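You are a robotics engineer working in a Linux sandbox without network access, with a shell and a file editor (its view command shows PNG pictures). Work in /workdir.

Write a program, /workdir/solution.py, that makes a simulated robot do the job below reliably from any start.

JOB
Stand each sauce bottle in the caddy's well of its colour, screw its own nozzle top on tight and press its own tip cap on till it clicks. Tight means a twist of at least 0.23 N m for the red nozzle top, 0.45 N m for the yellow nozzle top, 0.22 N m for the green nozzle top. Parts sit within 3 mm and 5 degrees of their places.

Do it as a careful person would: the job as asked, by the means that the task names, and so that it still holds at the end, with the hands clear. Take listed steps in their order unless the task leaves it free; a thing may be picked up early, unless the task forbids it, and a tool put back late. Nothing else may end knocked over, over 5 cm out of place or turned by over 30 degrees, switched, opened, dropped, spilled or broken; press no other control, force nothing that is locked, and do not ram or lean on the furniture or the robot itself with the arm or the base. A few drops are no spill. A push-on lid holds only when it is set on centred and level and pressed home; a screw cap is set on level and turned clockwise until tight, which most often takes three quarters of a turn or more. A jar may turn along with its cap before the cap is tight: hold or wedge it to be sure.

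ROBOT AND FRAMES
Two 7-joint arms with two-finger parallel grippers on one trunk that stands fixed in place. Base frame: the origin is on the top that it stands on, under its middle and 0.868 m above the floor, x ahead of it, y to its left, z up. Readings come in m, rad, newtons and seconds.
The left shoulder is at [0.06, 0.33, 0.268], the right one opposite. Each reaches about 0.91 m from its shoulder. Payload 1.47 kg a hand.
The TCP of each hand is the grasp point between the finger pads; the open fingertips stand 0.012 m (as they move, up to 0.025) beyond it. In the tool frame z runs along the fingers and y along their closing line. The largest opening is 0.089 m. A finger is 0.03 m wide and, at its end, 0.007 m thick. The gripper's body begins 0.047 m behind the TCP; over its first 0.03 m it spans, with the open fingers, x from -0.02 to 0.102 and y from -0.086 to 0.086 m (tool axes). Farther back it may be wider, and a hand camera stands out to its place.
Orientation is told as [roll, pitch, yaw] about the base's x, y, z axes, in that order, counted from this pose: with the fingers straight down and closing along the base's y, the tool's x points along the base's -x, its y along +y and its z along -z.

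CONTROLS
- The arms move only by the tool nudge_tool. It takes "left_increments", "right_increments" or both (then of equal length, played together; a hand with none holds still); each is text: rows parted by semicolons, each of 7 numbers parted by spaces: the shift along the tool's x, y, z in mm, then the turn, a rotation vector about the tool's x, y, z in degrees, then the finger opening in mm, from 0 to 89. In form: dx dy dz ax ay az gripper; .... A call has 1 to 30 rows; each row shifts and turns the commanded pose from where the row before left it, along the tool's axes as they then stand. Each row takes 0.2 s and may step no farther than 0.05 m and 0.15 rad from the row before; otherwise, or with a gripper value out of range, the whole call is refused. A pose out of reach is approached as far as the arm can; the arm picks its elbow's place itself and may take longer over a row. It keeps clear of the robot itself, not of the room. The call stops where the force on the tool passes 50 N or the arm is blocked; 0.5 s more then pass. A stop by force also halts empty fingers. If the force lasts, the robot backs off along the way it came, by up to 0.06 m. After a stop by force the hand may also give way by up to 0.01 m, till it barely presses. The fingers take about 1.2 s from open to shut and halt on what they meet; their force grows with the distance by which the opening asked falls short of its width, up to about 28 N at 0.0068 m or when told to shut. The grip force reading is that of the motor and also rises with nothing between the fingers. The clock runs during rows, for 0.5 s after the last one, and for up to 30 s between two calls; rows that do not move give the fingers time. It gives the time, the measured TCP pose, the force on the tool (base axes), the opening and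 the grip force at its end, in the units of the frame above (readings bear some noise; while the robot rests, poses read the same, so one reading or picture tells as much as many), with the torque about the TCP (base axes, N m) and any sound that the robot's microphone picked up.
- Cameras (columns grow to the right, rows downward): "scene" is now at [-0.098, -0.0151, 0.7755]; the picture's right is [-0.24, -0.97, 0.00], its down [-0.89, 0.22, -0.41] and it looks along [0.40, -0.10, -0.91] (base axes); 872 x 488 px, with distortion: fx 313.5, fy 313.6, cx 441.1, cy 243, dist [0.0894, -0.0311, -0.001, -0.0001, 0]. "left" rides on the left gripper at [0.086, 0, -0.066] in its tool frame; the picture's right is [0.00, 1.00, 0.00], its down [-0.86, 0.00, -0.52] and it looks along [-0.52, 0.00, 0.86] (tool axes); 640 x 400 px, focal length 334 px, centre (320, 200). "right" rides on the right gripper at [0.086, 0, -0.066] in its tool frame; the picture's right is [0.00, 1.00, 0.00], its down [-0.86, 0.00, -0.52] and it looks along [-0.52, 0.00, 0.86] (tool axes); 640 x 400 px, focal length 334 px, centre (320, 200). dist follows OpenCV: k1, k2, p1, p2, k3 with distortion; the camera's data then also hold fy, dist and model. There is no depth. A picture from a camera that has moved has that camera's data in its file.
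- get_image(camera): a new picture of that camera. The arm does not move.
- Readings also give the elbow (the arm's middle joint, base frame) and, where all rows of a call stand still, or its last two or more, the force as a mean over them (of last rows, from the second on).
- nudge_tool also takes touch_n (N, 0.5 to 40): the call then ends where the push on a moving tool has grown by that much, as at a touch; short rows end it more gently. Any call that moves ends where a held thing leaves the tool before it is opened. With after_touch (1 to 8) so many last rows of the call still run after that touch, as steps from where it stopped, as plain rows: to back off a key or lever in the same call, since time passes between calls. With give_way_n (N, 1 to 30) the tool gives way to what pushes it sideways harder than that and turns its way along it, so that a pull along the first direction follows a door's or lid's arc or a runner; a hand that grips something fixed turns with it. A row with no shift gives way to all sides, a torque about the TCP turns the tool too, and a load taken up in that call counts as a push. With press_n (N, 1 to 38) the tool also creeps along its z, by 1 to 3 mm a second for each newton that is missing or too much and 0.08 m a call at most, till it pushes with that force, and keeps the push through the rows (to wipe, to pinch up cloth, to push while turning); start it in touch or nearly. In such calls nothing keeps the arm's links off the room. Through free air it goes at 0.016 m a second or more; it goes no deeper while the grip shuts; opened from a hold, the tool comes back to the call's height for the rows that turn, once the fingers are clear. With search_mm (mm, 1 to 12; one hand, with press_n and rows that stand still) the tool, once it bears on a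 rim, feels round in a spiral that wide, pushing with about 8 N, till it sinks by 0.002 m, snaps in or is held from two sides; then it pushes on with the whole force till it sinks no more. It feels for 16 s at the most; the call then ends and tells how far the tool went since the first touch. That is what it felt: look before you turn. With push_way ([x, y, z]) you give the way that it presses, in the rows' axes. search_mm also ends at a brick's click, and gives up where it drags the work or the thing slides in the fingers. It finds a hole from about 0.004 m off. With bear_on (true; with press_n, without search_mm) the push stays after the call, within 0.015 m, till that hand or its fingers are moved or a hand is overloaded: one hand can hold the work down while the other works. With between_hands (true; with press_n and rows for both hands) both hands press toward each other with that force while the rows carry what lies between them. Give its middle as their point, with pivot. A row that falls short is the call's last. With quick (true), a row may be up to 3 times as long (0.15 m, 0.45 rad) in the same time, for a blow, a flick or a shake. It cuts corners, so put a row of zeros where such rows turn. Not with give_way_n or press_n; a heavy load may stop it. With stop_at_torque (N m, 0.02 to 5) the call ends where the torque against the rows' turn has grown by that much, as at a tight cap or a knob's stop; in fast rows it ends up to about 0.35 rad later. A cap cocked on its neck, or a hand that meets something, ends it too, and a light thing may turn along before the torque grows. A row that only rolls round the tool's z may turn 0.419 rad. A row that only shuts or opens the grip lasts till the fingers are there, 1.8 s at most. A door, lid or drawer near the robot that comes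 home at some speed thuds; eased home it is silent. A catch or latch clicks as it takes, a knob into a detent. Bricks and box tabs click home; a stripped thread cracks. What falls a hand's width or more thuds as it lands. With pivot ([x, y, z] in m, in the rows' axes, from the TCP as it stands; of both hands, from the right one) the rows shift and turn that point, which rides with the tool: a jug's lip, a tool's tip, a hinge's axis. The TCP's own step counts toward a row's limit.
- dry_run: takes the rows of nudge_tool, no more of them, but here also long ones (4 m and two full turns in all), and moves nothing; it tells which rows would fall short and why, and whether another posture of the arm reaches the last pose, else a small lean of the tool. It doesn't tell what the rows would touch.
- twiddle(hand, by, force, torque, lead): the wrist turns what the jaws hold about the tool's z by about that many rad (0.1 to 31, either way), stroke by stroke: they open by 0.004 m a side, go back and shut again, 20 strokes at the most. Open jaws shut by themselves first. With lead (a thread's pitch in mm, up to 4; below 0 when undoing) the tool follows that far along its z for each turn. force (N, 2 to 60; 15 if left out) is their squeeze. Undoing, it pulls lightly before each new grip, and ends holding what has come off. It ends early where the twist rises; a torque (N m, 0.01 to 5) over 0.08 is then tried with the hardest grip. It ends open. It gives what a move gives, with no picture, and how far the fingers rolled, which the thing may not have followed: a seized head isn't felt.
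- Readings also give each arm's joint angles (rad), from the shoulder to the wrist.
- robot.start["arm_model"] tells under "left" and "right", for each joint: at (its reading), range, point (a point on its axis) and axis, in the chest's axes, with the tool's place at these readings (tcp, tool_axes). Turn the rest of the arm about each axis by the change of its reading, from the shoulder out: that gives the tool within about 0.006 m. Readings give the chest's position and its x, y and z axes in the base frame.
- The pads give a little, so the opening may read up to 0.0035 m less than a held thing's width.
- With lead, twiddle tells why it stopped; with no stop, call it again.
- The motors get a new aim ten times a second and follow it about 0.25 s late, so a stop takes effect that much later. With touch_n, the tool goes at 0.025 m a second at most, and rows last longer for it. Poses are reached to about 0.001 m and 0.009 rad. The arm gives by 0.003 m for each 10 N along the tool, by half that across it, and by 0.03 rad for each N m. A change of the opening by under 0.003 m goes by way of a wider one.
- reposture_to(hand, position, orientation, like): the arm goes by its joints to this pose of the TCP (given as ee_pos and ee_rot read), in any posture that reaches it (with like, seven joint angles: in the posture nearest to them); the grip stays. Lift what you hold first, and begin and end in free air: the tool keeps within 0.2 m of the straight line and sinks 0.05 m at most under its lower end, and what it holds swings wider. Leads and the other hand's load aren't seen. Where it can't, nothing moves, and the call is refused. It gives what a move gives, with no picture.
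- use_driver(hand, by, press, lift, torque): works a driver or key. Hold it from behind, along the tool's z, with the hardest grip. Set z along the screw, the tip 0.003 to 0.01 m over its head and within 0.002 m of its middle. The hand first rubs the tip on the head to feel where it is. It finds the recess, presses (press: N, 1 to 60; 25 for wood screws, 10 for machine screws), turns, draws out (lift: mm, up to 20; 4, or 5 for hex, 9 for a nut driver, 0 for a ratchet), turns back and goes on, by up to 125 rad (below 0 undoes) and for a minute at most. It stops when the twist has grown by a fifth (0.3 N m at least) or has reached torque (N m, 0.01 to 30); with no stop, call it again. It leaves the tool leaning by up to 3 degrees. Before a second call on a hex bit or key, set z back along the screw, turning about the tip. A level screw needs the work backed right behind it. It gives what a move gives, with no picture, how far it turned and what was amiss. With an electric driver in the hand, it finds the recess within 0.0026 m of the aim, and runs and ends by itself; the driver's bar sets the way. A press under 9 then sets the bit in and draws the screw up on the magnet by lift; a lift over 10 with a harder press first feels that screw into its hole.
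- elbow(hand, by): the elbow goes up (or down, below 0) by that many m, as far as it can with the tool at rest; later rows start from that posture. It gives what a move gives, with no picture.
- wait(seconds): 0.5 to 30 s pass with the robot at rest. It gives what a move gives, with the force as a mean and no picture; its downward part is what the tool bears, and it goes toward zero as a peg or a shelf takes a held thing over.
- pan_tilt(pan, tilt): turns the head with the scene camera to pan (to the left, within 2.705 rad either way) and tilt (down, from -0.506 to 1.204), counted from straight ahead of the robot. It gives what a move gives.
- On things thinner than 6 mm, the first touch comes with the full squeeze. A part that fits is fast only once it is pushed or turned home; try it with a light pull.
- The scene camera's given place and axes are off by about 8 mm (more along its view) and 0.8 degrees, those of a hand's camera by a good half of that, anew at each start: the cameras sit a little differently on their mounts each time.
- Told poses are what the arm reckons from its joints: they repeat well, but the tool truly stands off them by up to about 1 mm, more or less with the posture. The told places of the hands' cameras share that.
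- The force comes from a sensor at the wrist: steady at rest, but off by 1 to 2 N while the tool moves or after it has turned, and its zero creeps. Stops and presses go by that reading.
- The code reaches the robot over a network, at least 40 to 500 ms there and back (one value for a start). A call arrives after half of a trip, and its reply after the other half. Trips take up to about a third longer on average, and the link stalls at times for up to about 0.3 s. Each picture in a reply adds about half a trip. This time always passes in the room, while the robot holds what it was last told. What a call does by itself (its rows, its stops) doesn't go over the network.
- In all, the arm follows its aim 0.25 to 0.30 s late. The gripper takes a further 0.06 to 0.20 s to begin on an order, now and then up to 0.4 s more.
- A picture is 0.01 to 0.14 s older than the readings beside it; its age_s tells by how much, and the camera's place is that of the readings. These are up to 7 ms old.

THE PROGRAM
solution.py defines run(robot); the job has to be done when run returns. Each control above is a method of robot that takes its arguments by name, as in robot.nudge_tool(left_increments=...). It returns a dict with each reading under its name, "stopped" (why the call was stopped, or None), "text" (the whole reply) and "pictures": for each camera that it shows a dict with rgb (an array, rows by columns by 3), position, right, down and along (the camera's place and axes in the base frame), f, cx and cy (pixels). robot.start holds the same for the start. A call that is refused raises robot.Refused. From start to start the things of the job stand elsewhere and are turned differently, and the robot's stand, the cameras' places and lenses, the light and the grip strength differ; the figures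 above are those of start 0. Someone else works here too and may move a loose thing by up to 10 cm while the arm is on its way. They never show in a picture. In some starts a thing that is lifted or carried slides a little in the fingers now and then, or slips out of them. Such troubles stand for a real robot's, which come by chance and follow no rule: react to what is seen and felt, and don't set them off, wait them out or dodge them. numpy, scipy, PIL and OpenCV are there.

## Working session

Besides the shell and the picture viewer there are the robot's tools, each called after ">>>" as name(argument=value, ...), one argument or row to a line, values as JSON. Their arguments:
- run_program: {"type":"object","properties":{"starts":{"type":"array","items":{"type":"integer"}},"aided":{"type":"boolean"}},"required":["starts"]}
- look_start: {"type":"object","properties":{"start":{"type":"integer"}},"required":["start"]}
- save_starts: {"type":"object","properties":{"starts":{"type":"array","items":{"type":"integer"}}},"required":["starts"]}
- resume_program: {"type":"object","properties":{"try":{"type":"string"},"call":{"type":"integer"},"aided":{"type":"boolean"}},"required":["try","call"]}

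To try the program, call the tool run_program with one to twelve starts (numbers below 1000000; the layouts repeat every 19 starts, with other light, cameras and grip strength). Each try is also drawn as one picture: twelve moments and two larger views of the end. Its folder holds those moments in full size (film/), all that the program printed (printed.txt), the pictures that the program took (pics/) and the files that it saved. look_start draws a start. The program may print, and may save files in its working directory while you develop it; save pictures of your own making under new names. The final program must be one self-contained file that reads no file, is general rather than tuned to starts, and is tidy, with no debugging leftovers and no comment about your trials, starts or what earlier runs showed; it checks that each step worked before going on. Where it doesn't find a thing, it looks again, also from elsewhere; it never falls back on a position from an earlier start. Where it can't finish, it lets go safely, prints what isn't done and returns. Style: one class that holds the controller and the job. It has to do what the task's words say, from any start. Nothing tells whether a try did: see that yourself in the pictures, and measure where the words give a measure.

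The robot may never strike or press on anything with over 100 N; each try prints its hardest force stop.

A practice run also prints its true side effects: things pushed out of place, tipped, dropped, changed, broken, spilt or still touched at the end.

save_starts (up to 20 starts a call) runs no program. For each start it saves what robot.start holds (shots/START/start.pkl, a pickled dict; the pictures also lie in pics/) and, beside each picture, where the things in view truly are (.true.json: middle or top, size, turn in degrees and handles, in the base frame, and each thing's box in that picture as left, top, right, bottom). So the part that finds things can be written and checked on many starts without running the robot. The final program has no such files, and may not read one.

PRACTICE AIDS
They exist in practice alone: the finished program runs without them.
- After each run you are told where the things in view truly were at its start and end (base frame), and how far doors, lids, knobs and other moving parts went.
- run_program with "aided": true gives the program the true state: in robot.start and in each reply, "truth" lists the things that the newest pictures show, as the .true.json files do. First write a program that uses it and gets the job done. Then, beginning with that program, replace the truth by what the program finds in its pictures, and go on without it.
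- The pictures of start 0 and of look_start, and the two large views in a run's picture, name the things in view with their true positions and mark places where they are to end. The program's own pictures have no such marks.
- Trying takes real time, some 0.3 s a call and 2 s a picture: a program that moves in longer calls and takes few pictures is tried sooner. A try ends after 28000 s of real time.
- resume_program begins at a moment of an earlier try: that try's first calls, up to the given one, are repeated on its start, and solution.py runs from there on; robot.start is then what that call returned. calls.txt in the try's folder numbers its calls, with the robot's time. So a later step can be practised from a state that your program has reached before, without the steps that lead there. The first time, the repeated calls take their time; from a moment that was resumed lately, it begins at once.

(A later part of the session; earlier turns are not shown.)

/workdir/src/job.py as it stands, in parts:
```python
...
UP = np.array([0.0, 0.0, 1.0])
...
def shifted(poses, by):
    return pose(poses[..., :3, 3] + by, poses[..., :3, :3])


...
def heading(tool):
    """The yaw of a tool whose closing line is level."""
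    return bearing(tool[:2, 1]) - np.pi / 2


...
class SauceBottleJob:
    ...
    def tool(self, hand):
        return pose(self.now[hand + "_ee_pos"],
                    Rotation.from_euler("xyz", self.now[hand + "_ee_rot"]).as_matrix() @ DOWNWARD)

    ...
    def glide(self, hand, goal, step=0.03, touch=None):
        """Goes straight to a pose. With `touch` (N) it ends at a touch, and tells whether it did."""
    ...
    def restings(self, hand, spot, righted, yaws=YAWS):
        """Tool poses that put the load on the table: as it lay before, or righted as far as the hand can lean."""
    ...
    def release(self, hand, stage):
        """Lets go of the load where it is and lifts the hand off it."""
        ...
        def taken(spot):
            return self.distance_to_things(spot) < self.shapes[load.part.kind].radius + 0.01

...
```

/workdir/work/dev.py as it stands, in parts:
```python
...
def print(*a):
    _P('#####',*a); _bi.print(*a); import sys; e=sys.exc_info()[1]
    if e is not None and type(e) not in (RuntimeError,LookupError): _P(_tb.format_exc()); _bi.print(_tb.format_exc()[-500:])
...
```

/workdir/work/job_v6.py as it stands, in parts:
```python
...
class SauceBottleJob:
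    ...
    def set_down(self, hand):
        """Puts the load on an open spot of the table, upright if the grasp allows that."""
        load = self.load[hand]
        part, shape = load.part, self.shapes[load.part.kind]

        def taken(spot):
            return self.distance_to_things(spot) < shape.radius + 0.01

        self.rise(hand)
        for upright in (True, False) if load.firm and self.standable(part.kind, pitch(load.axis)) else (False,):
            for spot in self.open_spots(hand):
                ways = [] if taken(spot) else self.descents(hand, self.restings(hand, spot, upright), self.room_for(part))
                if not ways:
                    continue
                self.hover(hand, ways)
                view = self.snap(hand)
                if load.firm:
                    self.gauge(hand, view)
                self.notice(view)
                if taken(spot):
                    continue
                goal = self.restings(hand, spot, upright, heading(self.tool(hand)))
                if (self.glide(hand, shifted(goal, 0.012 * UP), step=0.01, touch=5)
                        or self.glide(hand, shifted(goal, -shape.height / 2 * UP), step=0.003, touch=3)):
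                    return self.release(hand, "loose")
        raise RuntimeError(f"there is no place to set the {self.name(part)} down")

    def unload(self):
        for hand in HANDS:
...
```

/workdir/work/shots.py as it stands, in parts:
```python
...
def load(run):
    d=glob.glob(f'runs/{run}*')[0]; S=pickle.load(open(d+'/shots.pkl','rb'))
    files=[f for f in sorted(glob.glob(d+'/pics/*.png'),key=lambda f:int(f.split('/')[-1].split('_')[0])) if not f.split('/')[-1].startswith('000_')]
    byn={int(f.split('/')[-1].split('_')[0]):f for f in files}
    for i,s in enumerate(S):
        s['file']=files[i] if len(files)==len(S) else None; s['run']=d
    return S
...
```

```bash
cd /workdir && sed -n 1290,1700p src/job.py
```

```text
        if self.load[hand].part.kind == "bottle":
            merit -= 0.05 * (self.arms[self.helper].side * (spots[:, 1] - wells[:, 1].mean()) > 0)
        best = []
        for spot in spots[np.argsort(-merit)]:
            if len(best) < 10 and all(length(spot - other) > 0.06 for other in best):
                best.append(spot)
        return best

    def ways_to_rest(self, hand):
        """Yields open spots for the load, whether it is righted there, and the ways down to them. What cannot
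        be stood up from this grasp is best laid so that it can from the next; what stood on its head is tipped over."""
        load, spots = self.load[hand], self.open_spots(hand)
        lean, opening = pitch(load.axis), self.room_for(load.part)
        if load.firm and (self.standable(load.part.kind, lean) or np.cos(lean - load.lean) < -0.9):
            for spot in spots:
                yield spot, True, self.descents(hand, self.restings(hand, spot, True), opening)
        for choosy in (True, False):
            for spot in spots:
                goals = [goal for goal in self.restings(hand, spot, False, YAWS[::2])
                         if not choosy or self.handy(self.carried(hand, goal), "stand")]
                yield spot, False, self.descents(hand, goals, opening)

    def set_down(self, hand):
        """Puts the load on an open spot of the table."""
        load = self.load[hand]

        def taken(spot):
            return self.distance_to_things(spot) < self.shapes[load.part.kind].radius + 0.01

        self.rise(hand)
        for spot, righted, ways in self.ways_to_rest(hand):
            if not ways or taken(spot):
                continue
            self.hover(hand, ways)
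            view = self.snap(hand)
            if righted and load.part.kind != "cap":
                self.gauge(hand, view)
            self.notice(view)
            goal = self.restings(hand, spot, righted, heading(self.tool(hand)))
            if not taken(spot) and (self.glide(hand, shifted(goal, 0.015 * UP), step=0.01, touch=5)
                                    or self.glide(hand, shifted(goal, -0.06 * UP), step=0.003, touch=3)):
                return self.release(hand, "loose")
        raise RuntimeError(f"there is no place to set the {self.name(load.part)} down")

    def unload(self):
        for hand in HANDS:
            if self.load[hand]:
                self.set_down(hand)

    def move_aside(self, part, purpose):
        """Takes a loose part to an open spot with either hand. Tells whether one could get at it."""
        hand = self.take(part, (self.main, self.helper), purpose)
        if hand:
            self.set_down(hand)
        return bool(hand)

    def make_room(self, part, reachable):
        """Moves a loose neighbour aside that keeps a hand from a part, and tells whether it did.
        `reachable` says whether there would be a way if some parts were gone."""
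        near = [other for other in self.parts.values() if other is not part and other.stage == "loose"
                and other.foot is not None and length(other.foot - part.foot) < 0.35]
        if not near or not reachable(near):
            return False
        near.sort(key=lambda other: length(other.foot - part.foot))
        for other in near[::-1]:
            fewer = [neighbour for neighbour in near if neighbour is not other]
            if fewer and reachable(fewer):
                near = fewer
        return any(self.move_aside(other, "move") for other in near)

    def relay(self, part):
        """Puts a loose part where the main hand can take it from above; if it is hemmed in, a neighbour instead."""
        self.unload()
        for purpose in ("stand", "move", "free"):
            def reachable(skip):
                return any(self.ways_to(hand, part, purpose, skip) for hand in HANDS)

            if self.move_aside(part, purpose) or (purpose != "stand" and self.make_room(part, reachable)):
                return
        raise RuntimeError(f"neither hand can get at the {self.name(part)}")

    def awkward(self, order):
        """The first top or cap that will not be easy to take from above when its turn comes."""
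        feet = [(part, part.foot) for part in self.parts.values()]
        try:
            for part in (self.parts[kind, colour] for colour in order for kind in OUTLINES):
                if part.kind != "bottle" and part.foot is not None and not self.handy(part, "mount"):
                    return part
                part.foot = np.r_[self.wells[part.colour], SEAT[part.kind]]
            return None
        finally:
            for part, foot in feet:
                part.foot = foot

    # ---------------------------------------------------------------- the steps of the job

    def fetch(self, part):
        """Gets a part into the main hand, in a grasp from which it can be mounted."""
        load = self.load[self.main]
        if load and load.part is part and load.firm and self.mountable(part.kind, pitch(load.axis)):
            return
        self.unload()
        try:
            self.find(part)
        except LookupError:
            if self.grope(part):
                return
            raise
        for attempt in range(7):
            if self.take(part, [self.main], "mount", np.inf if attempt or part.kind == "bottle" else EASY):
                return
            self.relay(part)
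        raise RuntimeError(f"the {self.name(part)} is hard to get at")

    def two_views(self, hand, place):
        """Two views of the place under the load: one from aside with the hand pointing down, one from where it is."""
        q, here, views = self.joints(hand), self.tool(hand), []
        position = np.r_[place[:2], here[2, 3]]
        if self.load[hand].part.kind == "bottle":  # it hides what lies ahead of the fingers
            rotations = facing(heading(here) + 0.8 * np.tile(FAN, 2))
            goals = pose(position + np.repeat([[-0.11], [0.11]], len(FAN), 0) * rotations[:, :, 1], rotations)
        else:
            goals = pose(position, facing(heading(here) + np.array([-1.6, -1.3, 1.3, 1.6])))
        try:
            views.append(self.view_from(hand, goals))
        except self.failures:
            if not self.load[hand]:
                raise
        self.travel(hand, q)
        return views + [self.snap(hand)]

    def line_up(self, part, height, swing=0.0):
        """Brings the held part over its place, measures both, and returns the tool pose
        that puts its foot there at the given height."""
        hand, colour = self.main, part.colour
        level = 0.2 if part.kind == "bottle" else 0.22
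        for _ in range(4):
            self.rise(hand)
            place = self.place_for(part, height)
            way = self.hover(hand, self.descents(hand, self.placings(hand, place), self.room_for(part), level,
                                                 self.stack(colour), swing=swing))
            views = self.two_views(hand, place)
            self.gauge(hand, views[-1])
            if not self.mountable(part.kind, pitch(self.load[hand].axis)):
                raise RuntimeError(f"the {self.name(part)} has turned in the fingers")
            self.measure(colour, views)
            goal = self.placings(hand, self.place_for(part, height), heading(way.goal))
            if length(goal[:2, 3] - way.goal[:2, 3]) < 0.01 and goal[:3, 2] @ way.goal[:3, 2] > 0.99:
                return goal
        raise RuntimeError(f"the {self.name(part)} could not be lined up")

    def feel(self, hand):
        """Presses the load lightly on what it has touched. Returns the level direction from its axis
        to that spot, or None if the load has slid past it."""
        def wrench():
            self.command("wait", seconds=0.5)
            return np.array([self.now[hand + "_force"], self.now[hand + "_ft_torque"]])

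        unloaded = wrench()
        self.shift(hand, -0.003 * UP)
        force, torque = wrench() - unloaded
        if force[2] < 1.5:
            return None
        torque -= np.cross(self.tool(hand)[:3, :3] @ self.load[hand].foot, force)
        self.shift(hand, 0.004 * UP)
        return np.cross(UP, torque) / max(length(torque[:2]), 1e-6)

    def insert(self, goal, depth):
        """Lowers the load through the last `depth` to a touch. If it lands on a rim instead, it is tried again
        a little to the side: away from the rim of a well, toward that of a neck or spout. Tells whether it went in."""
        hand = self.main
        aside = -0.002 if self.load[hand].part.kind == "bottle" else 0.0013
        self.approach(hand, shifted(goal, (depth + 0.012) * UP), step=0.01)
        for _ in range(6):
            self.shift(hand, (goal[2, 3] - 0.004 - self.tool(hand)[2, 3]) * UP, step=0.002, touch=3)
            landed = self.tool(hand)[:3, 3] - goal[:3, 3]
            if landed[2] < 0.5 * depth:
                return True
            side = self.feel(hand)
            if side is not None:
                self.settle(hand, shifted(goal, landed + aside * side + 0.005 * UP))
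        return False

    def stand_bottle(self, bottle):
        self.fetch(bottle)
        if not self.insert(self.line_up(bottle, SEAT["bottle"]), CADDY_HEIGHT - SEAT["bottle"]):
            raise RuntimeError(f"the {self.name(bottle)} did not go into its well")
        self.release(self.main, "home")
        bottle.foot[2] = SEAT["bottle"]

    def set_top(self, top):
        """Sets a top on its bottle's neck and starts the thread."""
        hand = self.main
        self.fetch(top)
        if not self.insert(self.line_up(top, PERCH["top"], swing=1.2), 0.007):
            raise RuntimeError(f"the {self.name(top)} did not go onto the neck")
        self.nudge(hand, [(0, 0, 0, 0, 0, 0.12)] * 10, press_n=7, stop_at_torque=0.15)
        self.shift(hand, 0.003 * UP)
        self.release(hand, "set")

    def ways_to_turn(self, colour, swing, helper_posture=None):
        """The main hand's ways down to a top that sits on its bottle, with room to turn it."""
        bottle, top = self.stack(colour)
        goals = pose(np.r_[bottle.foot[:2], top.foot[2] + 0.025], facing(YAWS))
        return self.descents(self.main, goals, TURN_OPENING, 0.23, [bottle, top], helper_posture, swing + 0.2)

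    def ways_to_hold(self, colour, skip=()):
        """A few of the helping hand's ways to the side of a bottle that leave the main hand room above it,
        the best first."""
        bottle, top = self.stack(colour)
        rotations = facing(*(grid.ravel() for grid in np.meshgrid(np.linspace(-np.pi, np.pi, 36, False), (1.48, 1.42))))
        goals = pose(np.r_[bottle.foot[:2], 0.104] - 0.008 * rotations[:, :, 2], rotations)
        holds, good = [], {}
        for hold in self.descents(self.helper, goals, HOLD_OPENING, 0.2, [bottle, top, *skip]):
            if len(holds) < 8 and all(np.abs(hold.low_q - other.low_q).max() > 0.25 for other in holds):
                holds.append(hold)
        choices = [(hold.cost - 1.5 * swing, index, swing) for index, hold in enumerate(holds) for swing in (1.5, 1.05)]
        for _, index, swing in sorted(choices):
            if len(good) < 3 and index not in good and self.ways_to_turn(colour, swing, holds[index].low_q):
                good[index] = holds[index]
        return list(good.values())

    def hold_bottle(self, colour):
        """Holds a bottle from the side with the helping hand."""
        helper, bottle = self.helper, self.stack(colour)[0]
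        for _ in range(3):
            self.rise(self.main, 0.38)
            holds = self.ways_to_hold(colour)
            if holds or not self.make_room(bottle, lambda skip: self.ways_to_hold(colour, skip)):
                break
        self.grip(helper, HOLD_OPENING)
        hold = self.hover(helper, holds)
        self.glide(helper, shifted(hold.goal, 0.012 * UP))
        self.approach(helper, hold.goal)
        self.grip(helper, 0)
        if not self.grips(helper, bottle):
            raise RuntimeError(f"the {self.name(bottle)} was not gripped")

    def twist(self, hand):
        return self.now[hand + "_ft_torque"][2]

    def tighten(self, top):
        """Screws a top down stroke by stroke, and then tight in small steps, while its bottle is held."""
        hand, colour = self.main, top.colour
        wanted = 1.4 * TIGHT[colour] + 0.05
        self.hold_bottle(colour)
        ways = [way for swing in (1.5, 1.15, 0.8) for way in self.ways_to_turn(colour, swing)]
        way = self.hover(hand, sorted(ways, key=lambda way: way.cost - 2.5 * way.swing))
        swing = way.swing - 0.2
        self.grip(hand, TURN_OPENING)
        self.measure(colour, [self.snap(hand)])
        off_centre = np.r_[self.wells[colour] - self.stack(colour)[0].foot[:2], 0]
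        if length(off_centre) > 0.0012:
            self.settle(self.helper, shifted(self.tool(self.helper), off_centre))
            self.measure(colour, [self.snap(hand)])
        start = pose(top.foot + 0.025 * UP, way.goal[:3, :3])
        self.glide(hand, shifted(start, 0.022 * UP))
        self.approach(hand, start)
        unloaded, snug = self.twist(hand), False
        self.grip(hand, 0)
        for _ in range(int(22 / swing)):
            if not self.grips(hand, top):
                raise RuntimeError(f"the {self.name(top)} was not gripped")

            def turned():
                return wrapped(bearing(start[:2, 0]) - bearing(self.tool(hand)[:2, 0]))

            if not snug:
                step = np.array([0, 0, THREAD_PITCH / (2 * np.pi), 0, 0, 1]) * 0.15
                snug = bool(self.nudge(hand, [step] * round(swing / 0.15), stop_at_torque=0.15))
            for _ in range(40 * snug):
                if self.twist(hand) - unloaded >= wanted or turned() > swing + 0.15:
                    break
                self.nudge(hand, [(0, 0, 0, 0, 0, 0.035)])
            if self.twist(hand) - unloaded >= wanted:
                print(f"The {self.name(top)} took a twist of {self.twist(hand) - unloaded:.2f} N m.")
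                return
            self.nudge(hand, [TURN_OPENING] + [(0, 0, 0, 0, 0, -turned() / 5)] * 5 + [0])
        raise RuntimeError(f"the {self.name(top)} does not get tight")

    def screw_top(self, top):
        if top.stage != "set":
            self.set_top(top)
        try:
            self.tighten(top)
            top.stage, top.foot[2] = "home", SEAT["top"]
        finally:
            self.grip(self.main, TURN_OPENING)
            self.rise(self.main, 0.38)
            self.grip(self.helper, HOLD_OPENING)
            self.rise(self.helper, 0.2)
            self.park(self.helper)

    def press_cap(self, cap):
        hand = self.main
        self.fetch(cap)
        goal = self.line_up(cap, SEAT["cap"])
        self.clicked = False
        if not self.insert(goal, 0.016):
            raise RuntimeError(f"the {self.name(cap)} did not go onto the spout")
        touched, unloaded, pushed = self.tool(hand)[:3, 3], self.now[hand + "_force"][2], 0
        while not self.clicked and pushed < 0.016 and self.now[hand + "_force"][2] - unloaded < 21:
            self.shift(hand, (touched - self.tool(hand)[:3, 3]) * (0.6, 0.6, 0) - 0.0015 * UP)
            pushed += 0.0015
        self.shift(hand, 0.8 * pushed * UP)
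        if not self.clicked:
            raise RuntimeError(f"the {self.name(cap)} did not click")
        self.release(hand, "home")
        cap.foot[2] = SEAT["cap"]

    def clear_hands(self):
        """Puts down what is carried, opens the hands and takes them out of the way."""
        self.unload()
        for hand in (self.main, self.helper):
            if self.opening[hand] == 0:
                self.grip(hand, min(self.width(hand) + 0.02, FULL_OPENING))
            self.park(hand)

    def persist(self, step, *arguments, tries=6):
        """Tries a step until it works, every other time with cleared hands; tells whether it did.
        A search that has failed all over the table is not repeated."""
        for attempt in range(tries):
            try:
                if attempt and attempt % 2 == 0:
                    self.clear_hands()
                step(*arguments)
                return True
            except Exception as trouble:
                print(f"Trouble: {trouble}.")
                if type(trouble) is LookupError or self.now["t"] > PATIENCE:
                    break
        return False

    def mount(self, part):
        if part.stage != "home":
            {"bottle": self.stand_bottle, "top": self.screw_top, "cap": self.press_cap}[part.kind](part)

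    def assemble(self, colour):
        for kind in OUTLINES:
            if not self.persist(self.mount, self.parts[kind, colour]):
                self.persist(self.clear_hands, tries=2)
                return

    def run(self):
        if self.persist(self.survey, tries=3):
            helper = self.arms[self.helper].shoulder[:2]
            order = sorted(COLOURS, key=lambda colour: -length(self.wells[colour] - helper))
            for _ in range(6):
                part = self.awkward(order)
                if part is None or not self.persist(self.relay, part, tries=2):
                    break
            for colour in 2 * order:
                self.assemble(colour)
        self.persist(self.clear_hands, tries=2)
        undone = [self.name(part) for part in self.parts.values() if part.stage != "home"]
        print("Not done: " + ", ".join(undone) + "." if undone else "All done.")


def run(robot):
    SauceBottleJob(robot).run()
```

```bash
cd /workdir && grep -n "def set_down" -A32 work/job_v5.py; cat work/slips.py; python work/slips.py | tail -50
```

```text
1219:    def set_down(self, hand):
1220-        """Puts the load on an open spot of the table."""
1221-        part = self.load[hand].part
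1222-        self.rise(hand)
1223-        for spot in self.open_spots():
1224-            ways = self.descents(hand, self.restings(hand, spot), self.room_for(part))
1225-            if not ways:
1226-                continue
1227-            self.hover(hand, ways)
1228-            view = self.snap(hand)
1229-            self.gauge(hand, view)
1230-            self.notice(view)
1231-            if any(other.foot is not None and length(other.foot - spot) < 0.06 for other in self.parts.values()):
1232-                continue
1233-            goal = self.restings(hand, spot, heading(self.tool(hand)))
1234-            self.glide(hand, shifted(goal, 0.02 * UP))
1235-            if self.glide(hand, shifted(goal, -0.012 * UP), step=0.003, touch=3):
1236-                self.release(hand, "loose")
1237-                return
1238-        raise RuntimeError(f"there is no place to set the {self.name(part)} down")
1239-
1240-    def unload(self):
1241-        for hand in HANDS:
1242-            if self.load[hand]:
1243-                self.set_down(hand)
1244-
1245-    def move_aside(self, part):
1246-        """Takes a loose part to an open spot with either hand. Tells whether one could get at it."""
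1247-        hand = self.take(part, (self.main, self.helper), False)
1248-        if hand:
1249-            self.set_down(hand)
1250-        return bool(hand)
1251-
import re,glob,sys,numpy as np
tot={}
for d in sorted(glob.glob('runs/02[3-9]_start*')+glob.glob('runs/03*_start*')):
    try: L=open(d+'/out.txt').read().split('\n')
    except: continue
    cur=None; ev=[]; n=0
    for i,l in enumerate(L):
        m=re.match(r'== pick (\w+) (\w+ \w+ \w+)',l)
        if m: cur=dict(name=m.group(2),last=None,t0=None,drop=False,lean=None); continue
        if cur is None: continue
        if l.startswith('!!!!! DROP'): cur=None; continue
        m=re.match(r'\s+(\d+) \[([\d.]+)\|\d+\] \w (.*?) -> \[(.*?)\] \[(.*?)\]',l); h=re.search(r'INHAND \[(.*?)\] tilt (\d+)',l)
        if m and h:
            v=np.array(h.group(1).split(','),float); t=float(m.group(2))
            if cur['t0'] is None: cur['t0']=t; cur['lean']=float(m.group(5).split(',')[1]); n+=1; k=(cur['name'].split()[-1],abs(cur['lean'])>0.4); tot[k]=tot.get(k,0)+1; cur['v0']=v
            if cur['last'] is not None and np.abs(v-cur['last']).max()>=3 and 'press_n' not in l and not ('touch_n=3' in l and 'force on the tool changed' in l) and np.abs(v).max()<70: ev.append(f"   slide {cur['name']} lean {cur['lean']:.2f} call {m.group(1)} +{t-cur['t0']:.0f}s {cur['last']}->{v} {m.group(3)[:50]}")
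            cur['last']=v
        if 'slipped out' in l: ev.append(f"   SLIP {cur['name']} lean {cur['lean']} {cur.get('v0')} {L[i-1][:70]}"); cur=None
    if ev: print(d,n); print('\n'.join(ev))
print(tot)
runs/027_start46 18
   SLIP green tip cap lean 0.648 [-8.  0. 21.]   63 [106.8|210] r repost dq=0.010 -> [0.0563, -0.6012, 0.2173] [0.0, 
runs/027_start50 12
   slide green sauce bottle lean -0.60 call 124 +7s [17.  0. 30.]->[20.  0. 31.] repost dq=0.016
runs/028_start38 16
   slide yellow nozzle top lean 0.00 call 345 +12s [0. 0. 2.]->[ 1.  0. -1.] repost dq=0.077
runs/028_start41 20
   slide red tip cap lean 0.65 call 147 +11s [-9.  1. 21.]->[-18.  -3.  59.] 18r [-104.8, 0.0, 138.8, 0.0, 0.1, 0.0] g0 touch_n
   SLIP red tip cap lean 0.646 [-9.  0. 20.]   147 [252.1|483] r 18r [-104.8, 0.0, 138.8, 0.0, 0.1, 0.0] g0 touch_n
   SLIP yellow sauce bottle lean -0.202 [ 6.  0. 35.]   328 [570.9|1160] r repost dq=0.003 -> [0.2865, -0.1785, 0.3083] [0.0
   slide yellow sauce bottle lean -0.20 call 379 +6s [-28.   0.  15.]->[-31.   0.  14.] repost dq=0.006
   SLIP red tip cap lean 1.003 [-11.   0.  17.]   676 [1203.7|2190] r 18r [-145.9, 0.3, 92.1, -0.0, -0.1, -0.1] g0 tou
runs/028_start60 16
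   slide red nozzle top lean 0.00 call 491 +3s [0. 1. 1.]->[ 1.  0. 12.] repost dq=0.016
runs/028_start61 14
   slide red sauce bottle lean -0.20 call 430 +8s [ 7.  0. 35.]->[ 9.  0. 38.] repost dq=0.025
runs/028_start62 26
   slide green nozzle top lean -0.00 call 168 +19s [0. 0. 0.]->[ 0.  0. -4.] 7r [-0.4, -1.4, 61.2, 0.4, 0.2, -0.3] g0 touch_n=5
   SLIP red tip cap lean 0.999 [-10.   0.  18.]   647 [1389.2|2413] r 18r [-144.5, 0.1, 94.5, 0.0, 0.2, 0.0] g0 touch_
   SLIP red tip cap lean 0.998 [-12.   0.  16.]   727 [1553.0|2634] r 8r [164.0, -0.2, -105.7, 0.0, 0.0, 0.0] g0  -> [
   slide red tip cap lean 1.00 call 864 +81s [-11.   0.  18.]->[-38.  -1.  32.] 18r [-145.5, -0.0, 92.7, 0.1, -0.1, 0.1] g0 touch_
   SLIP red tip cap lean 1.004 [-12.   0.  18.]   864 [1834.8|3023] r 18r [-145.5, -0.0, 92.7, 0.1, -0.1, 0.1] g0 touc
   slide red tip cap lean 1.00 call 901 +33s [-11.   0.  17.]->[-13.   0.  14.] 8r [163.2, -0.5, -106.6, 0.0, 0.0, 0.0] g0 
   slide red tip cap lean 1.00 call 963 +189s [-13.   0.  14.]->[-12.   0.  11.] 8r [163.1, -0.2, -107.0, 0.0, 0.0, 0.0] g0 
   SLIP red tip cap lean 0.996 [-12.   0.  17.]   968 [2079.3|3365] r 18r [-143.7, -0.2, 97.6, 0.0, 0.2, 0.0] g0 touch
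   slide red tip cap lean 1.00 call 1138 +299s [-13.   0.  14.]->[-41.  -2.   8.] 8r [-17.9, -0.2, 12.0, -0.4, 0.3, 0.2] g0 touch_n=
   SLIP red tip cap lean 1.004 [-12.   0.  17.]   1138 [2475.0|3924] r 8r [-17.9, -0.2, 12.0, -0.4, 0.3, 0.2] g0 touch
runs/029_start76 14
   slide yellow tip cap lean -0.45 call 141 +17s [ 5.  0. 22.]->[23. 21. 36.] 17r [73.2, -0.2, 153.0, 0.2, 0.0, -0.1] g0 touch_n
   SLIP yellow tip cap lean -0.449 [ 5.  0. 22.]   141 [252.2|418] r 17r [73.2, -0.2, 153.0, 0.2, 0.0, -0.1] g0 touch_n
   slide yellow nozzle top lean 0.00 call 590 +8s [1. 0. 0.]->[ 1.  0. -5.] repost dq=0.076
runs/029_start77 12
   slide yellow sauce bottle lean -0.60 call 436 +10s [19.  0. 29.]->[45.  1. 69.] 2r [-13.8, 0.0, -20.1, 0.0, 0.0, 0.0] g0 
   slide yellow sauce bottle lean -0.20 call 459 +6s [ 7.  0. 34.]->[ 9.  0. 39.] repost dq=0.014
runs/029_start78 13
   slide green sauce bottle lean -0.01 call 103 +3s [ 1.  0. 36.]->[ 1.  0. 39.] repost dq=0.021
   slide green sauce bottle lean -0.01 call 106 +7s [ 2.  0. 38.]->[ 2.  0. 42.] repost dq=0.022
runs/029_start79 11
   SLIP green tip cap lean -0.452 [ 6.  0. 21.]   83 [127.0|244] r 17r [73.7, 0.3, 152.9, -0.1, 0.1, 0.1] g0 touch_n=5
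runs/029_start83 11
   slide green sauce bottle lean -0.20 call 88 +7s [ 6. -1. 35.]->[ 8.  0. 38.] repost dq=0.004
   slide red tip cap lean 0.00 call 493 +9s [ 0.  0. 18.]->[ 0.  0. 21.] repost dq=0.049
runs/029_start84 19
   SLIP yellow tip cap lean -0.308 [ 2.  0. 23.]   269 [478.7|916] r repost dq=0.020 -> [0.1591, 0.0936, 0.2095] [0.878
   slide red nozzle top lean 0.01 call 660 +3s [1. 0. 1.]->[ 1.  0. -2.] repost dq=0.024
runs/029_start85 17
   SLIP yellow tip cap lean 0.199 [-2.  0. 19.]   430 [752.6|1742] r 18r [-34.1, -0.8, 166.6, 0.1, -0.2, 0.0] g0 touch
runs/029_start88 15
   SLIP green nozzle top lean -0.604 [-2.  0.  8.]   46 [73.8|127] r 17r [95.7, -0.1, 140.5, 0.1, -0.2, -0.1] g0 touch_n=
{('cap', True): 117, ('bottle', False): 152, ('top', False): 243, ('cap', False): 259, ('bottle', True): 51, ('top', True): 72}
```

```bash
cd /workdir && cat work/dev.py; cat work/build.sh; cat work/seg.sh; ls runs | tail -30
```

```text
# ================= DEV HARNESS (not part of the final program) =================
import pickle as _pk, time as _tm, traceback as _tb, builtins as _bi
_F=open('out.txt','w'); _SH=[]; _N=[0]; _TR={}; _T0=_tm.time()
np.set_printoptions(precision=4,suppress=True,linewidth=250)
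def _P(*a): _bi.print(*a,file=_F,flush=True)
def print(*a):
    _P('#####',*a); _bi.print(*a); import sys; e=sys.exc_info()[1]
    if e is not None and type(e) not in (RuntimeError,LookupError): _P(_tb.format_exc()); _bi.print(_tb.format_exc()[-500:])
def _truth(o):
    tr=o.get('truth') or []
    if isinstance(tr,dict): tr=tr.get('things',[])
    return {t['name']:t for t in tr}
class _Limit(BaseException): pass
class _Rob:
    def __init__(s,r): s.r=r; s.start=r.start; s.Refused=r.Refused; s.job=None
    def __getattr__(s,n):
        def f(**k):
            _N[0]+=1
            if s.job and s.job.now.get('t',0)>2600: raise _Limit('dev time limit')
            try: o=getattr(s.r,n)(**k)
            except s.r.Refused as e: _P(f'  {_N[0]} {n} REFUSED {e} {k}'); raise
            if n=='get_image':
                tr=_truth(o); _TR.update(tr); c=k['camera']; p=dict(o['pictures'][c]); p.pop('rgb'); j=s.job
                _SH.append(dict(n=_N[0],camera=c,pic=p,truth=tr,now={a:b for a,b in j.now.items() if a not in('pictures','arm_model','truth','text')},stack=[x.name for x in _tb.extract_stack() if x.filename==__file__ and x.name not in('w','f')][3:],
                    load={h:l and (l.part.kind,l.part.colour,l.foot.copy(),l.axis.copy()) for h,l in j.load.items()},mounts=dict(j.mounts),wells=dict(j.wells),parts={a:dict(vars(b),view=None) for a,b in j.parts.items()}))
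                _P(f'  {_N[0]} pic {c}')
            elif n=='dry_run':
                if 'fall short' in o['text']: _P(f'  {_N[0]} dry_run',o['text'][:250])
            elif n!='wait' or s.job._feel:
                h=k.get('hand') or (n=='wait' and s.job.main) or ('left' if 'left_increments' in k else 'right'); rows=k.get(h+'_increments','')
                R=np.array([r.split() for r in rows.split(';')],float) if rows else None
                what=f'{len(R)}r {np.round(R[:,:6].sum(0),1).tolist()} g{R[-1,6]:.0f} '+' '.join(f'{a}={b}' for a,b in k.items() if 'incr' not in a) if rows else n[:6]+(f" dq={np.abs(np.array(k['like'])-o[h+'_joint angles']).max():.3f}" if 'like' in k else '')
                ex=[l for l in o['text'].split('\n') if not l.startswith(('t:','left_','right_','chest','head','left joints','right joints','stopped','truth'))]
                _TR.update(_truth(o)); l=s.job.load[h]; t=l and _truth(o).get(s.job.name(l.part))
                if t:
                    T=pose(o[h+'_ee_pos'],Rotation.from_euler('xyz',o[h+'_ee_rot']).as_matrix()@DOWNWARD); ex.append(f"INHAND {np.round(1000*(np.array(t['centre'])-T[:3,3])@T[:3,:3]).astype(int).tolist()} tilt {t['tilt']}")
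                _P(f"  {_N[0]} [{o['t']:.1f}|{_tm.time()-_T0:.0f}] {h[0]} {what} -> {o[h+'_ee_pos']} {o[h+'_ee_rot']} F{o[h+'_force']} T{o[h+'_ft_torque']} w{o[h+'_width']} q{np.round(o[h+'_joint angles'],2).tolist()}",('STOP '+o['stopped'][:130]) if o['stopped'] else '',*ex)
            return o
        return f
def _err(j,p):
    t=_TR.get(j.name(p))
    if p.foot is None or not t: return f'{j.name(p)}: {p.foot}'
    return f"{j.name(p)}: err {np.round(1000*(p.foot+p.axis*j.shapes[p.kind].height/2-t['centre']),1)} true {t['centre']} tilt {t['tilt']}"
def _wrap(name,after=None):
    g=getattr(SauceBottleJob,name)
    def w(j,*a,**k):
        lab=' '.join(j.name(x) if isinstance(x,Record) and hasattr(x,'kind') else x for x in a if isinstance(x,str) or hasattr(x,'kind'))
        if after is None: _P(f'== {name} {lab} (call {_N[0]}, cpu {_tm.process_time():.0f})')
        r=g(j,*a,**k)
        if after: after(j,r,*a)
        return r
    setattr(SauceBottleJob,name,w)
for _n in 'survey make_room relay take pick set_down stand_bottle set_top tighten hold_bottle press_cap line_up insert clear_hands look_at'.split():
    if hasattr(SauceBottleJob,_n): _wrap(_n)
_wrap('notice',lambda j,r,v:_P('     seen',v.camera,'; '.join(f"{p.colour[0]}{p.kind[0]} {p.score:.2f} e{1000*p.error:.1f} "+(f"tilt{np.degrees(np.arccos(p.axis[2].clip(-1,1))):.0f}/{_TR.get(j.name(p),{}).get('tilt')} az{np.degrees(bearing(p.axis)):.0f} " if p.lost_at is not None else '')+(str(np.round(1000*(p.foot+p.axis*j.shapes[p.kind].height/2-_TR[j.name(p)]['centre'])).astype(int)) if j.name(p) in _TR else str(p.foot)) for p in r)))
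_wrap('calibrate',lambda j,r,v:_P('     mount',j.mounts[j.main][:3,3],Rotation.from_matrix(j.mounts[j.main][:3,:3]).as_rotvec(),j.wells,_TR.get('bottle caddy',{}).get('centre')))
_wrap('measure',lambda j,r,c,v:_P('     measure well',j.wells[c],_TR.get('bottle caddy',{}).get('centre'),[_err(j,p) for p in j.stack(c)],[round(j.agreement(x,j.stack(c)),2) for x in v if j.stack(c)]))
def _g(j,r,h,v):
    l=j.load[h]; T=j.tool(h); p=Record(kind=l.part.kind,colour=l.part.colour,foot=moved(T,l.foot[None])[0],axis=T[:3,:3]@l.axis)
    _P('     gauge',np.round(1000*l.foot,2),f'pitch {np.degrees(np.arctan2(l.axis[0],-l.axis[2])):.1f} agree {j.agreement(v,[p]):.2f} score {r:.2f}',_err(j,p))
_wrap('gauge',_g)
SauceBottleJob._feel=False
_cs=SauceBottleJob.feel
def _cs2(j,h):
    j._feel=True
    try: r=_cs(j,h)
    finally: j._feel=False
    l=j.load[h]; st=j.stack(l.part.colour); a=_TR.get(j.name(l.part)); b=st and _TR.get(j.name(st[-1]))
    _P('     contact side',r,'true',a and a['centre'],b and b['centre']); return r
SauceBottleJob.feel=_cs2
def run(robot):
    r=_Rob(robot); _TR.update(_truth(robot.start)); j=r.job=SauceBottleJob(r)
    try: j.run()
    except (Exception,_Limit): _P(_tb.format_exc()); _bi.print(_tb.format_exc()[-600:])
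    finally: _pk.dump(_SH,open('shots.pkl','wb')); _P('cpu',_tm.process_time(),'rss',__import__('resource').getrusage(0).ru_maxrss//1000)
#!/bin/bash
cd /workdir && cat src/job.py work/dev.py > solution.py && python3 -m py_compile solution.py && echo built
#!/bin/bash
# seg.sh RUN from to : compact calls
awk -v a=$2 -v b=$3 '/^  [0-9]+ /{n=$1} n>=a&&n<=b' runs/$1/out.txt | sed -E 's/ q\[[^]]*\]//; s/\[0.0, 0.0, 0.0, 0.0, 0.0, 0.0\]/0/; s/-?0\.0,/0,/g; s/, /,/g; s/(right|left) joints allow.*//' | sed "s/the force on the tool changed.*\(INHAND\|$\)/touch \1/; s/stopped in //; s/(right hand): //" | cut -c1-${4:-250}
027_start45
027_start46
027_start48
027_start50
027_start53
027_start56
028_start38
028_start41
028_start42
028_start48
028_start56
028_start57
028_start58
028_start59
028_start60
028_start61
028_start62
028_start63
029_start48
029_start56
029_start62
029_start76
029_start77
029_start78
029_start79
029_start83
029_start84
029_start85
029_start87
029_start88
```

```bash
cd /workdir && work/seg.sh 029_start79 72 85 330; echo; work/seg.sh 029_start88 36 48 330; echo; work/seg.sh 029_start85 422 432 330; echo; work/seg.sh 029_start76 132 143 330
```

```text
  72 [110.0|207] r 7r [66.3,0.7,138.0,0.2,0.1,-0.1] g36  -> [0.2865,-0.3781,0.0575] [0.002,-0.449,2.354] F[0.3,-0.6,0.0] T[0.07,0.03,-0.01] w0.0356 
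  74 pic right
     seen right rc 1.00 e2.3 [-4  0 -1]; yt 0.97 e2.2 [-2  0  0]; gc 0.98 e1.4 tilt0/0 az0 [ 0  0 -1]
  75 [113.7|213] r 6r [12.4,-0.6,22.5,0.1,-0.1,-0.1] g36 touch_n=5 -> [0.2887,-0.3789,0.0323] [-0.007,-0.452,2.358] F[0.1,0.2,-0.1] T[-0.02,0.01,0.01] w0.0356 
  76 [114.7|216] r 2r [-0.4,0.3,0.4,0,0,0.0] g36  -> [0.2876,-0.3788,0.0324] [-0.007,-0.45,2.358] F[0,0.1,0.0] T[-0.01,-0.01,0.0] w0.0356 
  77 [116.1|219] r 1r 0 g0  -> [0.2876,-0.3788,0.0324] [-0.007,-0.45,2.358] F[-0.1,0.3,0.0] T[-0.04,-0.03,0.01] w0.0168 
  78 [119.0|225] r 8r [-80.5,-1.2,-166.6,0,0,0.0] g0  -> [0.288,-0.3771,0.2166] [-0.007,-0.452,2.36] F[0,0.4,0.0] T[-0.05,-0.01,0.01] w0.0168  INHAND [6,0,21] tilt 0
== set_down right (call 78,cpu 30)
  79 [121.0|230] r repost dq=0.012 -> [0.2124,-0.5543,0.2171] [-0.003,-0.452,2.094] F[0,0.5,-0.3] T[-0.06,0,0.01] w0.0168  INHAND [7,0,21] tilt 0
  82 pic right
     seen right rb 0.99 e2.9 [-2  2 -1]; rt 0.99 e3.8 [3 1 0]; rc 1.00 e2.7 [ 0  0 -1]; yb 1.00 e5.6 [ 2  2 -1]; yt 0.97 e2.2 [-2  0  0]; yc 1.00 e5.6 [ 4  3 -1]; gb 0.87 e6.9 [ 3  3 -1]; gt 0.96 e2.4 [ 0 -3  0]
  83 [127.0|244] r 17r [73.7,0.3,152.9,-0.1,0.1,0.1] g0 touch_n=5 -> [0.2121,-0.5537,0.1367] [-0.003,-0.452,2.096] F[-0.3,-0.1,-0.4] T[0.04,-0.03,-0.02] w0.0 STOP row 9 the held thing left the tool; the commanded pose is now the measured one heard: thud,thud,thud INHAND [684,167,729] tilt 109
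##### Trouble: the green tip cap slipped out.
== relay green tip cap (call 84,cpu 31)
== take green tip cap stand (call 84,cpu 31)
== look_at  (call 84,cpu 31)
  85 [130.2|252] r 4r [-32.9,-0.2,-67.7,0,0,0.0] g0  -> [0.212,-0.5534,0.2129] [-0.003,-0.451,2.096] F[-0.1,-0.1,-0.1] T[0.01,-0.02,0.0] w0.0 

  37 pic right
     seen right rb 0.91 e2.7 [ 2  3 -1]; rt 1.00 e5.4 [-4 -3  0]; yb 1.00 e3.3 [-3  1 -1]; yt 1.00 e2.8 [1 0 0]; gt 0.97 e1.5 [2 1 0]
  38 [58.9|104] r 2r [-0.5,2.2,0.6,0.1,0,-0.1] g62  -> [0.2102,-0.4614,0.085] [0.002,-0.6,1.569] F[0,0.1,-0.5] T[0.18,-0.04,-0.08] w0.0619 
  39 [61.8|107] r 11r [30.8,0.5,44.4,0.1,0,-0.1] g62 touch_n=5 -> [0.2103,-0.4622,0.0309] [0.002,-0.6,1.569] F[0.1,-0.2,-0.1] T[0.03,0.01,0.0] w0.0619 
  40 [63.8|110] r 1r 0 g0  -> [0.21,-0.462,0.0309] [-0.004,-0.605,1.574] F[0,0,0.1] T[0.02,0.01,0.0] w0.0428 
  41 [66.1|114] r 8r [-105.2,-0.6,-152.2,0,0,0.0] g0  -> [0.2103,-0.4617,0.2156] [-0.003,-0.604,1.573] F[0,0.1,-0.3] T[0.01,-0.01,-0.01] w0.0428  INHAND [-2,0,8] tilt 0
== set_down right (call 41,cpu 15)
  42 [67.7|117] r repost dq=0.035 -> [0.2114,-0.556,0.216] [0.002,-0.597,1.829] F[-0.1,-0.1,-0.2] T[0.05,-0.01,-0.03] w0.0428  INHAND [-1,0,8] tilt 1
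  45 pic right
     gauge [12.8  -0.   28.48] pitch -34.7 agree 0.22 score 0.37 green nozzle top: err [0.  0.9 0.1] true [0.21,-0.551,0.21] tilt 1
     seen right rb 0.91 e2.7 [ 2  3 -1]; yb 1.00 e3.3 [-3  1 -1]; yt 1.00 e2.8 [1 0 0]; yc 0.77 e8.9 [-1 -2 -1]; gc 1.00 e2.4 [ 3 -1 -1]
  46 [73.8|127] r 17r [95.7,-0.1,140.5,0.1,-0.2,-0.1] g0 touch_n=5 -> [0.2113,-0.5549,0.1583] [0.002,-0.599,1.829] F[0.4,-0.2,0.1] T[0.02,0.04,0.02] w0.0 STOP row 7 the held thing left the tool; the commanded pose is now the measured one heard: thud INHAND [66,44,128] tilt 121
##### Trouble: the green nozzle top slipped out.
== relay green nozzle top (call 47,cpu 17)
== take green nozzle top stand (call 47,cpu 17)
== look_at  (call 47,cpu 17)
  48 [76.9|134] r 3r [-30.2,0.1,-44.2,0,0,0.0] g0  -> [0.211,-0.555,0.2114] [0.002,-0.599,1.829] F[0.1,-0.3,0.2] T[0.02,0.01,0.0] w0.0 

  422 pic right
     seen right yc 1.00 e1.0 tilt0/0 az0 [-1  0 -1]
  423 [742.2|1715] r 6r [-4.4,0.6,27.1,-0.3,-0.2,-0.3] g36 touch_n=5 -> [0.2103,-0.1081,0.0305] [0.002,0.199,-0.004] F[0.3,-0.2,-0.3] T[0.02,0.05,-0.01] w0.036 
  424 [743.8|1718] r 1r 0 g0  -> [0.2102,-0.1081,0.0304] [0.002,0.199,0.005] F[-0.2,0.1,-0.4] T[-0.03,-0.02,0.0] w0.0168 
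  425 [746.1|1723] r 8r [36.6,0.4,-181.3,0,0,0.0] g0  -> [0.2099,-0.1077,0.2153] [0.002,0.199,0.005] F[0.2,0.3,-0.1] T[-0.05,0.02,0.01] w0.0168  INHAND [-2,0,19] tilt 0
== set_down right (call 425,cpu 80)
  426 [748.2|1729] r repost dq=0.006 -> [0.2426,0.0345,0.2153] [0.002,0.202,-0.52] F[-0.2,0.3,-1.4] T[-0.03,0,-0.01] w0.0168  INHAND [-2,0,19] tilt 0
  429 pic right
     seen right rt 0.96 e1.1 [0 0 0]
  430 [752.6|1742] r 18r [-34.1,-0.8,166.6,0.1,-0.2,0.0] g0 touch_n=5 -> [0.243,0.0336,0.1692] [0.002,0.202,-0.52] F[-0.1,-0.1,-0.1] T[0.02,-0.01,-0.01] w0.0 STOP row 6 the held thing left the tool; the commanded pose is now the measured one heard: thud INHAND [119,-75,189] tilt 88
##### Trouble: the yellow tip cap slipped out.
== clear_hands  (call 431,cpu 81)
  432 [755.6|1746] r 1r 0 g20  -> [0.243,0.0335,0.169] [0.002,0.202,-0.52] F[-0.1,-0.2,-0.1] T[0.04,-0.01,-0.01] w0.02 

  132 [228.5|369] r 2r [2.0,0.2,-1.0,-0.1,0.1,-0.2] g36  -> [0.2137,0.2781,0.0578] [0,-0.451,3.138] F[0.2,0,-0.1] T[0.04,-0.03,-0.02] w0.036 
  133 [230.6|371] r 6r [11.5,-0.2,23.1,-0.1,0.1,-0.2] g36 touch_n=5 -> [0.214,0.2783,0.0324] [0,-0.45,-3.135] F[0.2,-0.1,-0.1] T[0.02,0.04,0.0] w0.036 
  134 [232.3|373] r 1r 0 g0  -> [0.2139,0.2783,0.0325] [0,-0.45,-3.137] F[0.1,-0.1,0.1] T[0,0.02,0.0] w0.0168 
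  135 [234.8|378] r 8r [-80.5,0,-166.6,0,0,0.0] g0  -> [0.2139,0.2777,0.2176] [-0.004,-0.449,-3.136] F[0.5,-0.4,-0.2] T[0.06,0.09,-0.02] w0.0168  INHAND [5,0,22] tilt 0
== set_down right (call 135,cpu 28)
  136 [238.6|386] r repost dq=0.027 -> [0.5248,-0.2523,0.2133] [-0.053,-0.473,2.719] F[0.1,0.1,-0.1] T[-0.02,0.03,0.01] w0.0168  INHAND [5,0,22] tilt 3
  137 [241.6|393] r repost dq=0.073 -> [0.2126,-0.6596,0.217] [0.004,-0.45,2.095] F[0.1,0.3,0.1] T[-0.08,0.04,0.03] w0.0168  INHAND [5,0,22] tilt 0
  140 pic right
     seen right rb 0.94 e2.9 [ 0  1 -1]; rc 1.00 e2.6 [-1  0 -1]; yb 0.65 e5.4 [-1  1 -1]; yt 1.00 e2.6 [-1  1  0]; gb 0.97 e2.8 [ 0  0 -1]; gt 0.99 e2.2 [-1  2  0]; gc 1.00 e3.2 [-1  1 -1]
  141 [252.2|418] r 17r [73.2,-0.2,153.0,0.2,0,-0.1] g0 touch_n=5 -> [0.2132,-0.659,0.0502] [0.004,-0.449,2.094] F[-0.4,0,0.0] T[0,-0.04,-0.02] w0.0 STOP row 17 the held thing left the tool; the commanded pose is now the measured one INHAND [23,21,36] tilt 88
##### Trouble: the yellow tip cap slipped out.
== relay yellow tip cap (call 142,cpu 29)
== take yellow tip cap stand (call 142,cpu 29)
== look_at  (call 142,cpu 29)
  143 [256.4|429] r 7r [-70.3,0.6,-145.8,0,0,0.0] g0  -> [0.2132,-0.6591,0.2121] [0.004,-0.449,2.094] F[-0.2,0.1,-0.3] T[-0.01,-0.01,-0.03] w0.0 
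```

```bash
cd /workdir && python - <<'E'
import re,glob
# count descents with load in set_down, per batch; and insert approach descents
for pre in ('023','024','025','026','027','028','029'):
    a=b=c=d=0
    for f in sorted(glob.glob(f'runs/{pre}_start*/out.txt')):
        L=open(f).read().split('\n'); ctx=None
        for i,l in enumerate(L):
            if l.startswith('== '): ctx=l.split()[1]; first=True; continue
            m=re.match(r'\s+\d+ \[[\d.|]+\] \w (\d+)r \[(.*?)\] g0 (touch_n=5)?',l)
            if m and ctx in('set_down','insert') and int(m.group(1))>=4 and first:
                v=[float(x) for x in m.group(2).split(',')]
                if v[2]<=0: continue
                first=False
                slip='left the tool' in l
                if ctx=='set_down': a+=1; b+=slip
                else: c+=1; d+=slip
    print(pre,'set_down',a,b,'insert',c,d)
E
```

```text
023 set_down 0 0 insert 0 0
024 set_down 38 0 insert 105 0
025 set_down 0 0 insert 0 0
026 set_down 107 0 insert 83 0
027 set_down 36 0 insert 95 0
028 set_down 106 1 insert 103 0
029 set_down 42 4 insert 105 0
```

```bash
cd /workdir && python - <<'E'
p='src/job.py'; s=open(p).read()
old='''            goal = self.restings(hand, spot, righted, heading(self.tool(hand)))
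            if not taken(spot) and (self.glide(hand, shifted(goal, 0.015 * UP), step=0.01, touch=5)
                                    or self.glide(hand, shifted(goal, -0.06 * UP), step=0.003, touch=3)):
                return self.release(hand, "loose")
'''
new='''            if taken(spot):
                continue
            goal = self.restings(hand, spot, righted, heading(self.tool(hand)))
            if load.firm:  # otherwise it may hang lower than thought
                self.glide(hand, shifted(goal, 0.025 * UP))
            if self.glide(hand, shifted(goal, -0.06 * UP), step=0.003, touch=3):
                self.release(hand, "loose")
                return
'''
assert old in s; s=s.replace(old,new); open(p,'w').write(s)
E
awk 'length>120{print FILENAME": "FNR": "length": "$0}' src/job.py
```

```text
src/job.py: 421: 122:         return way_through(scattered(0.6)) or way_through(np.array(self.trail[hand][-10:])) or way_through(scattered(1.2))
src/job.py: 687: 123:         return Record(outline=outline, rims=outline[list(RIMS[kind])], radius=radius, height=height, table=np.array(table))
src/job.py: 744: 122:             return [Record(kind=part.kind, colour=part.colour, foot=part.foot + step[:3], axis=spin(step[3:]) @ part.axis)
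src/job.py: 774: 127:             guess = Record(kind=part.kind, colour=part.colour, axis=axis, foot=self.on_level(view, centre, height)[0] - middle)
src/job.py: 831: 121:         found = max(seen, key=lambda guess: guess.score + (0.3 * self.agreement(part.view, [guess]) if part.view else 0))
src/job.py: 884: 124:         gaps = map_coordinates(shape.table, np.array([length(sights[..., :2]), sights[..., 2] + SHAPE_MARGIN]) / SHAPE_CELL,
src/job.py: 922: 122:         best = differential_evolution(costs, [(-3.5, 3.5)] * 4, args=(250,), strategy="randtobest1bin", maxiter=70, tol=0,
src/job.py: 965: 121:                                                 view.told @ pose(x[:3], spin(x[3:6]))) for view, pixels, index in edges])
src/job.py: 984: 123:         pairs = np.array([(self.wells[colour], centre) for colour, centre in max(map(self.rings, views), key=len).items()])
src/job.py: 1034: 121:         for hand in sorted(HANDS, key=lambda hand: length(self.arms[hand].shoulder - point) - 0.3 * (hand == self.main)):
src/job.py: 1037: 125:                 self.notice(self.view_from(hand, pose(point * (1, 1, 0) + 0.25 * UP + 0.06 * rotations[:, :, 0], rotations)))
src/job.py: 1124: 125:         positions = part.foot + pinches[:, None] * part.axis + offsets[:, None] * across - rotations[:, :, 2] * (tip - 0.014)
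src/job.py: 1149: 122:         goals = [goal for goal in self.grasps(part, rough=purpose == "free") if not suits or suits(part.kind, lean(goal))]
src/job.py: 1250: 121:         """Feels for a lost part in its own place, into which it may have fallen. Tells whether it took it from there."""
```

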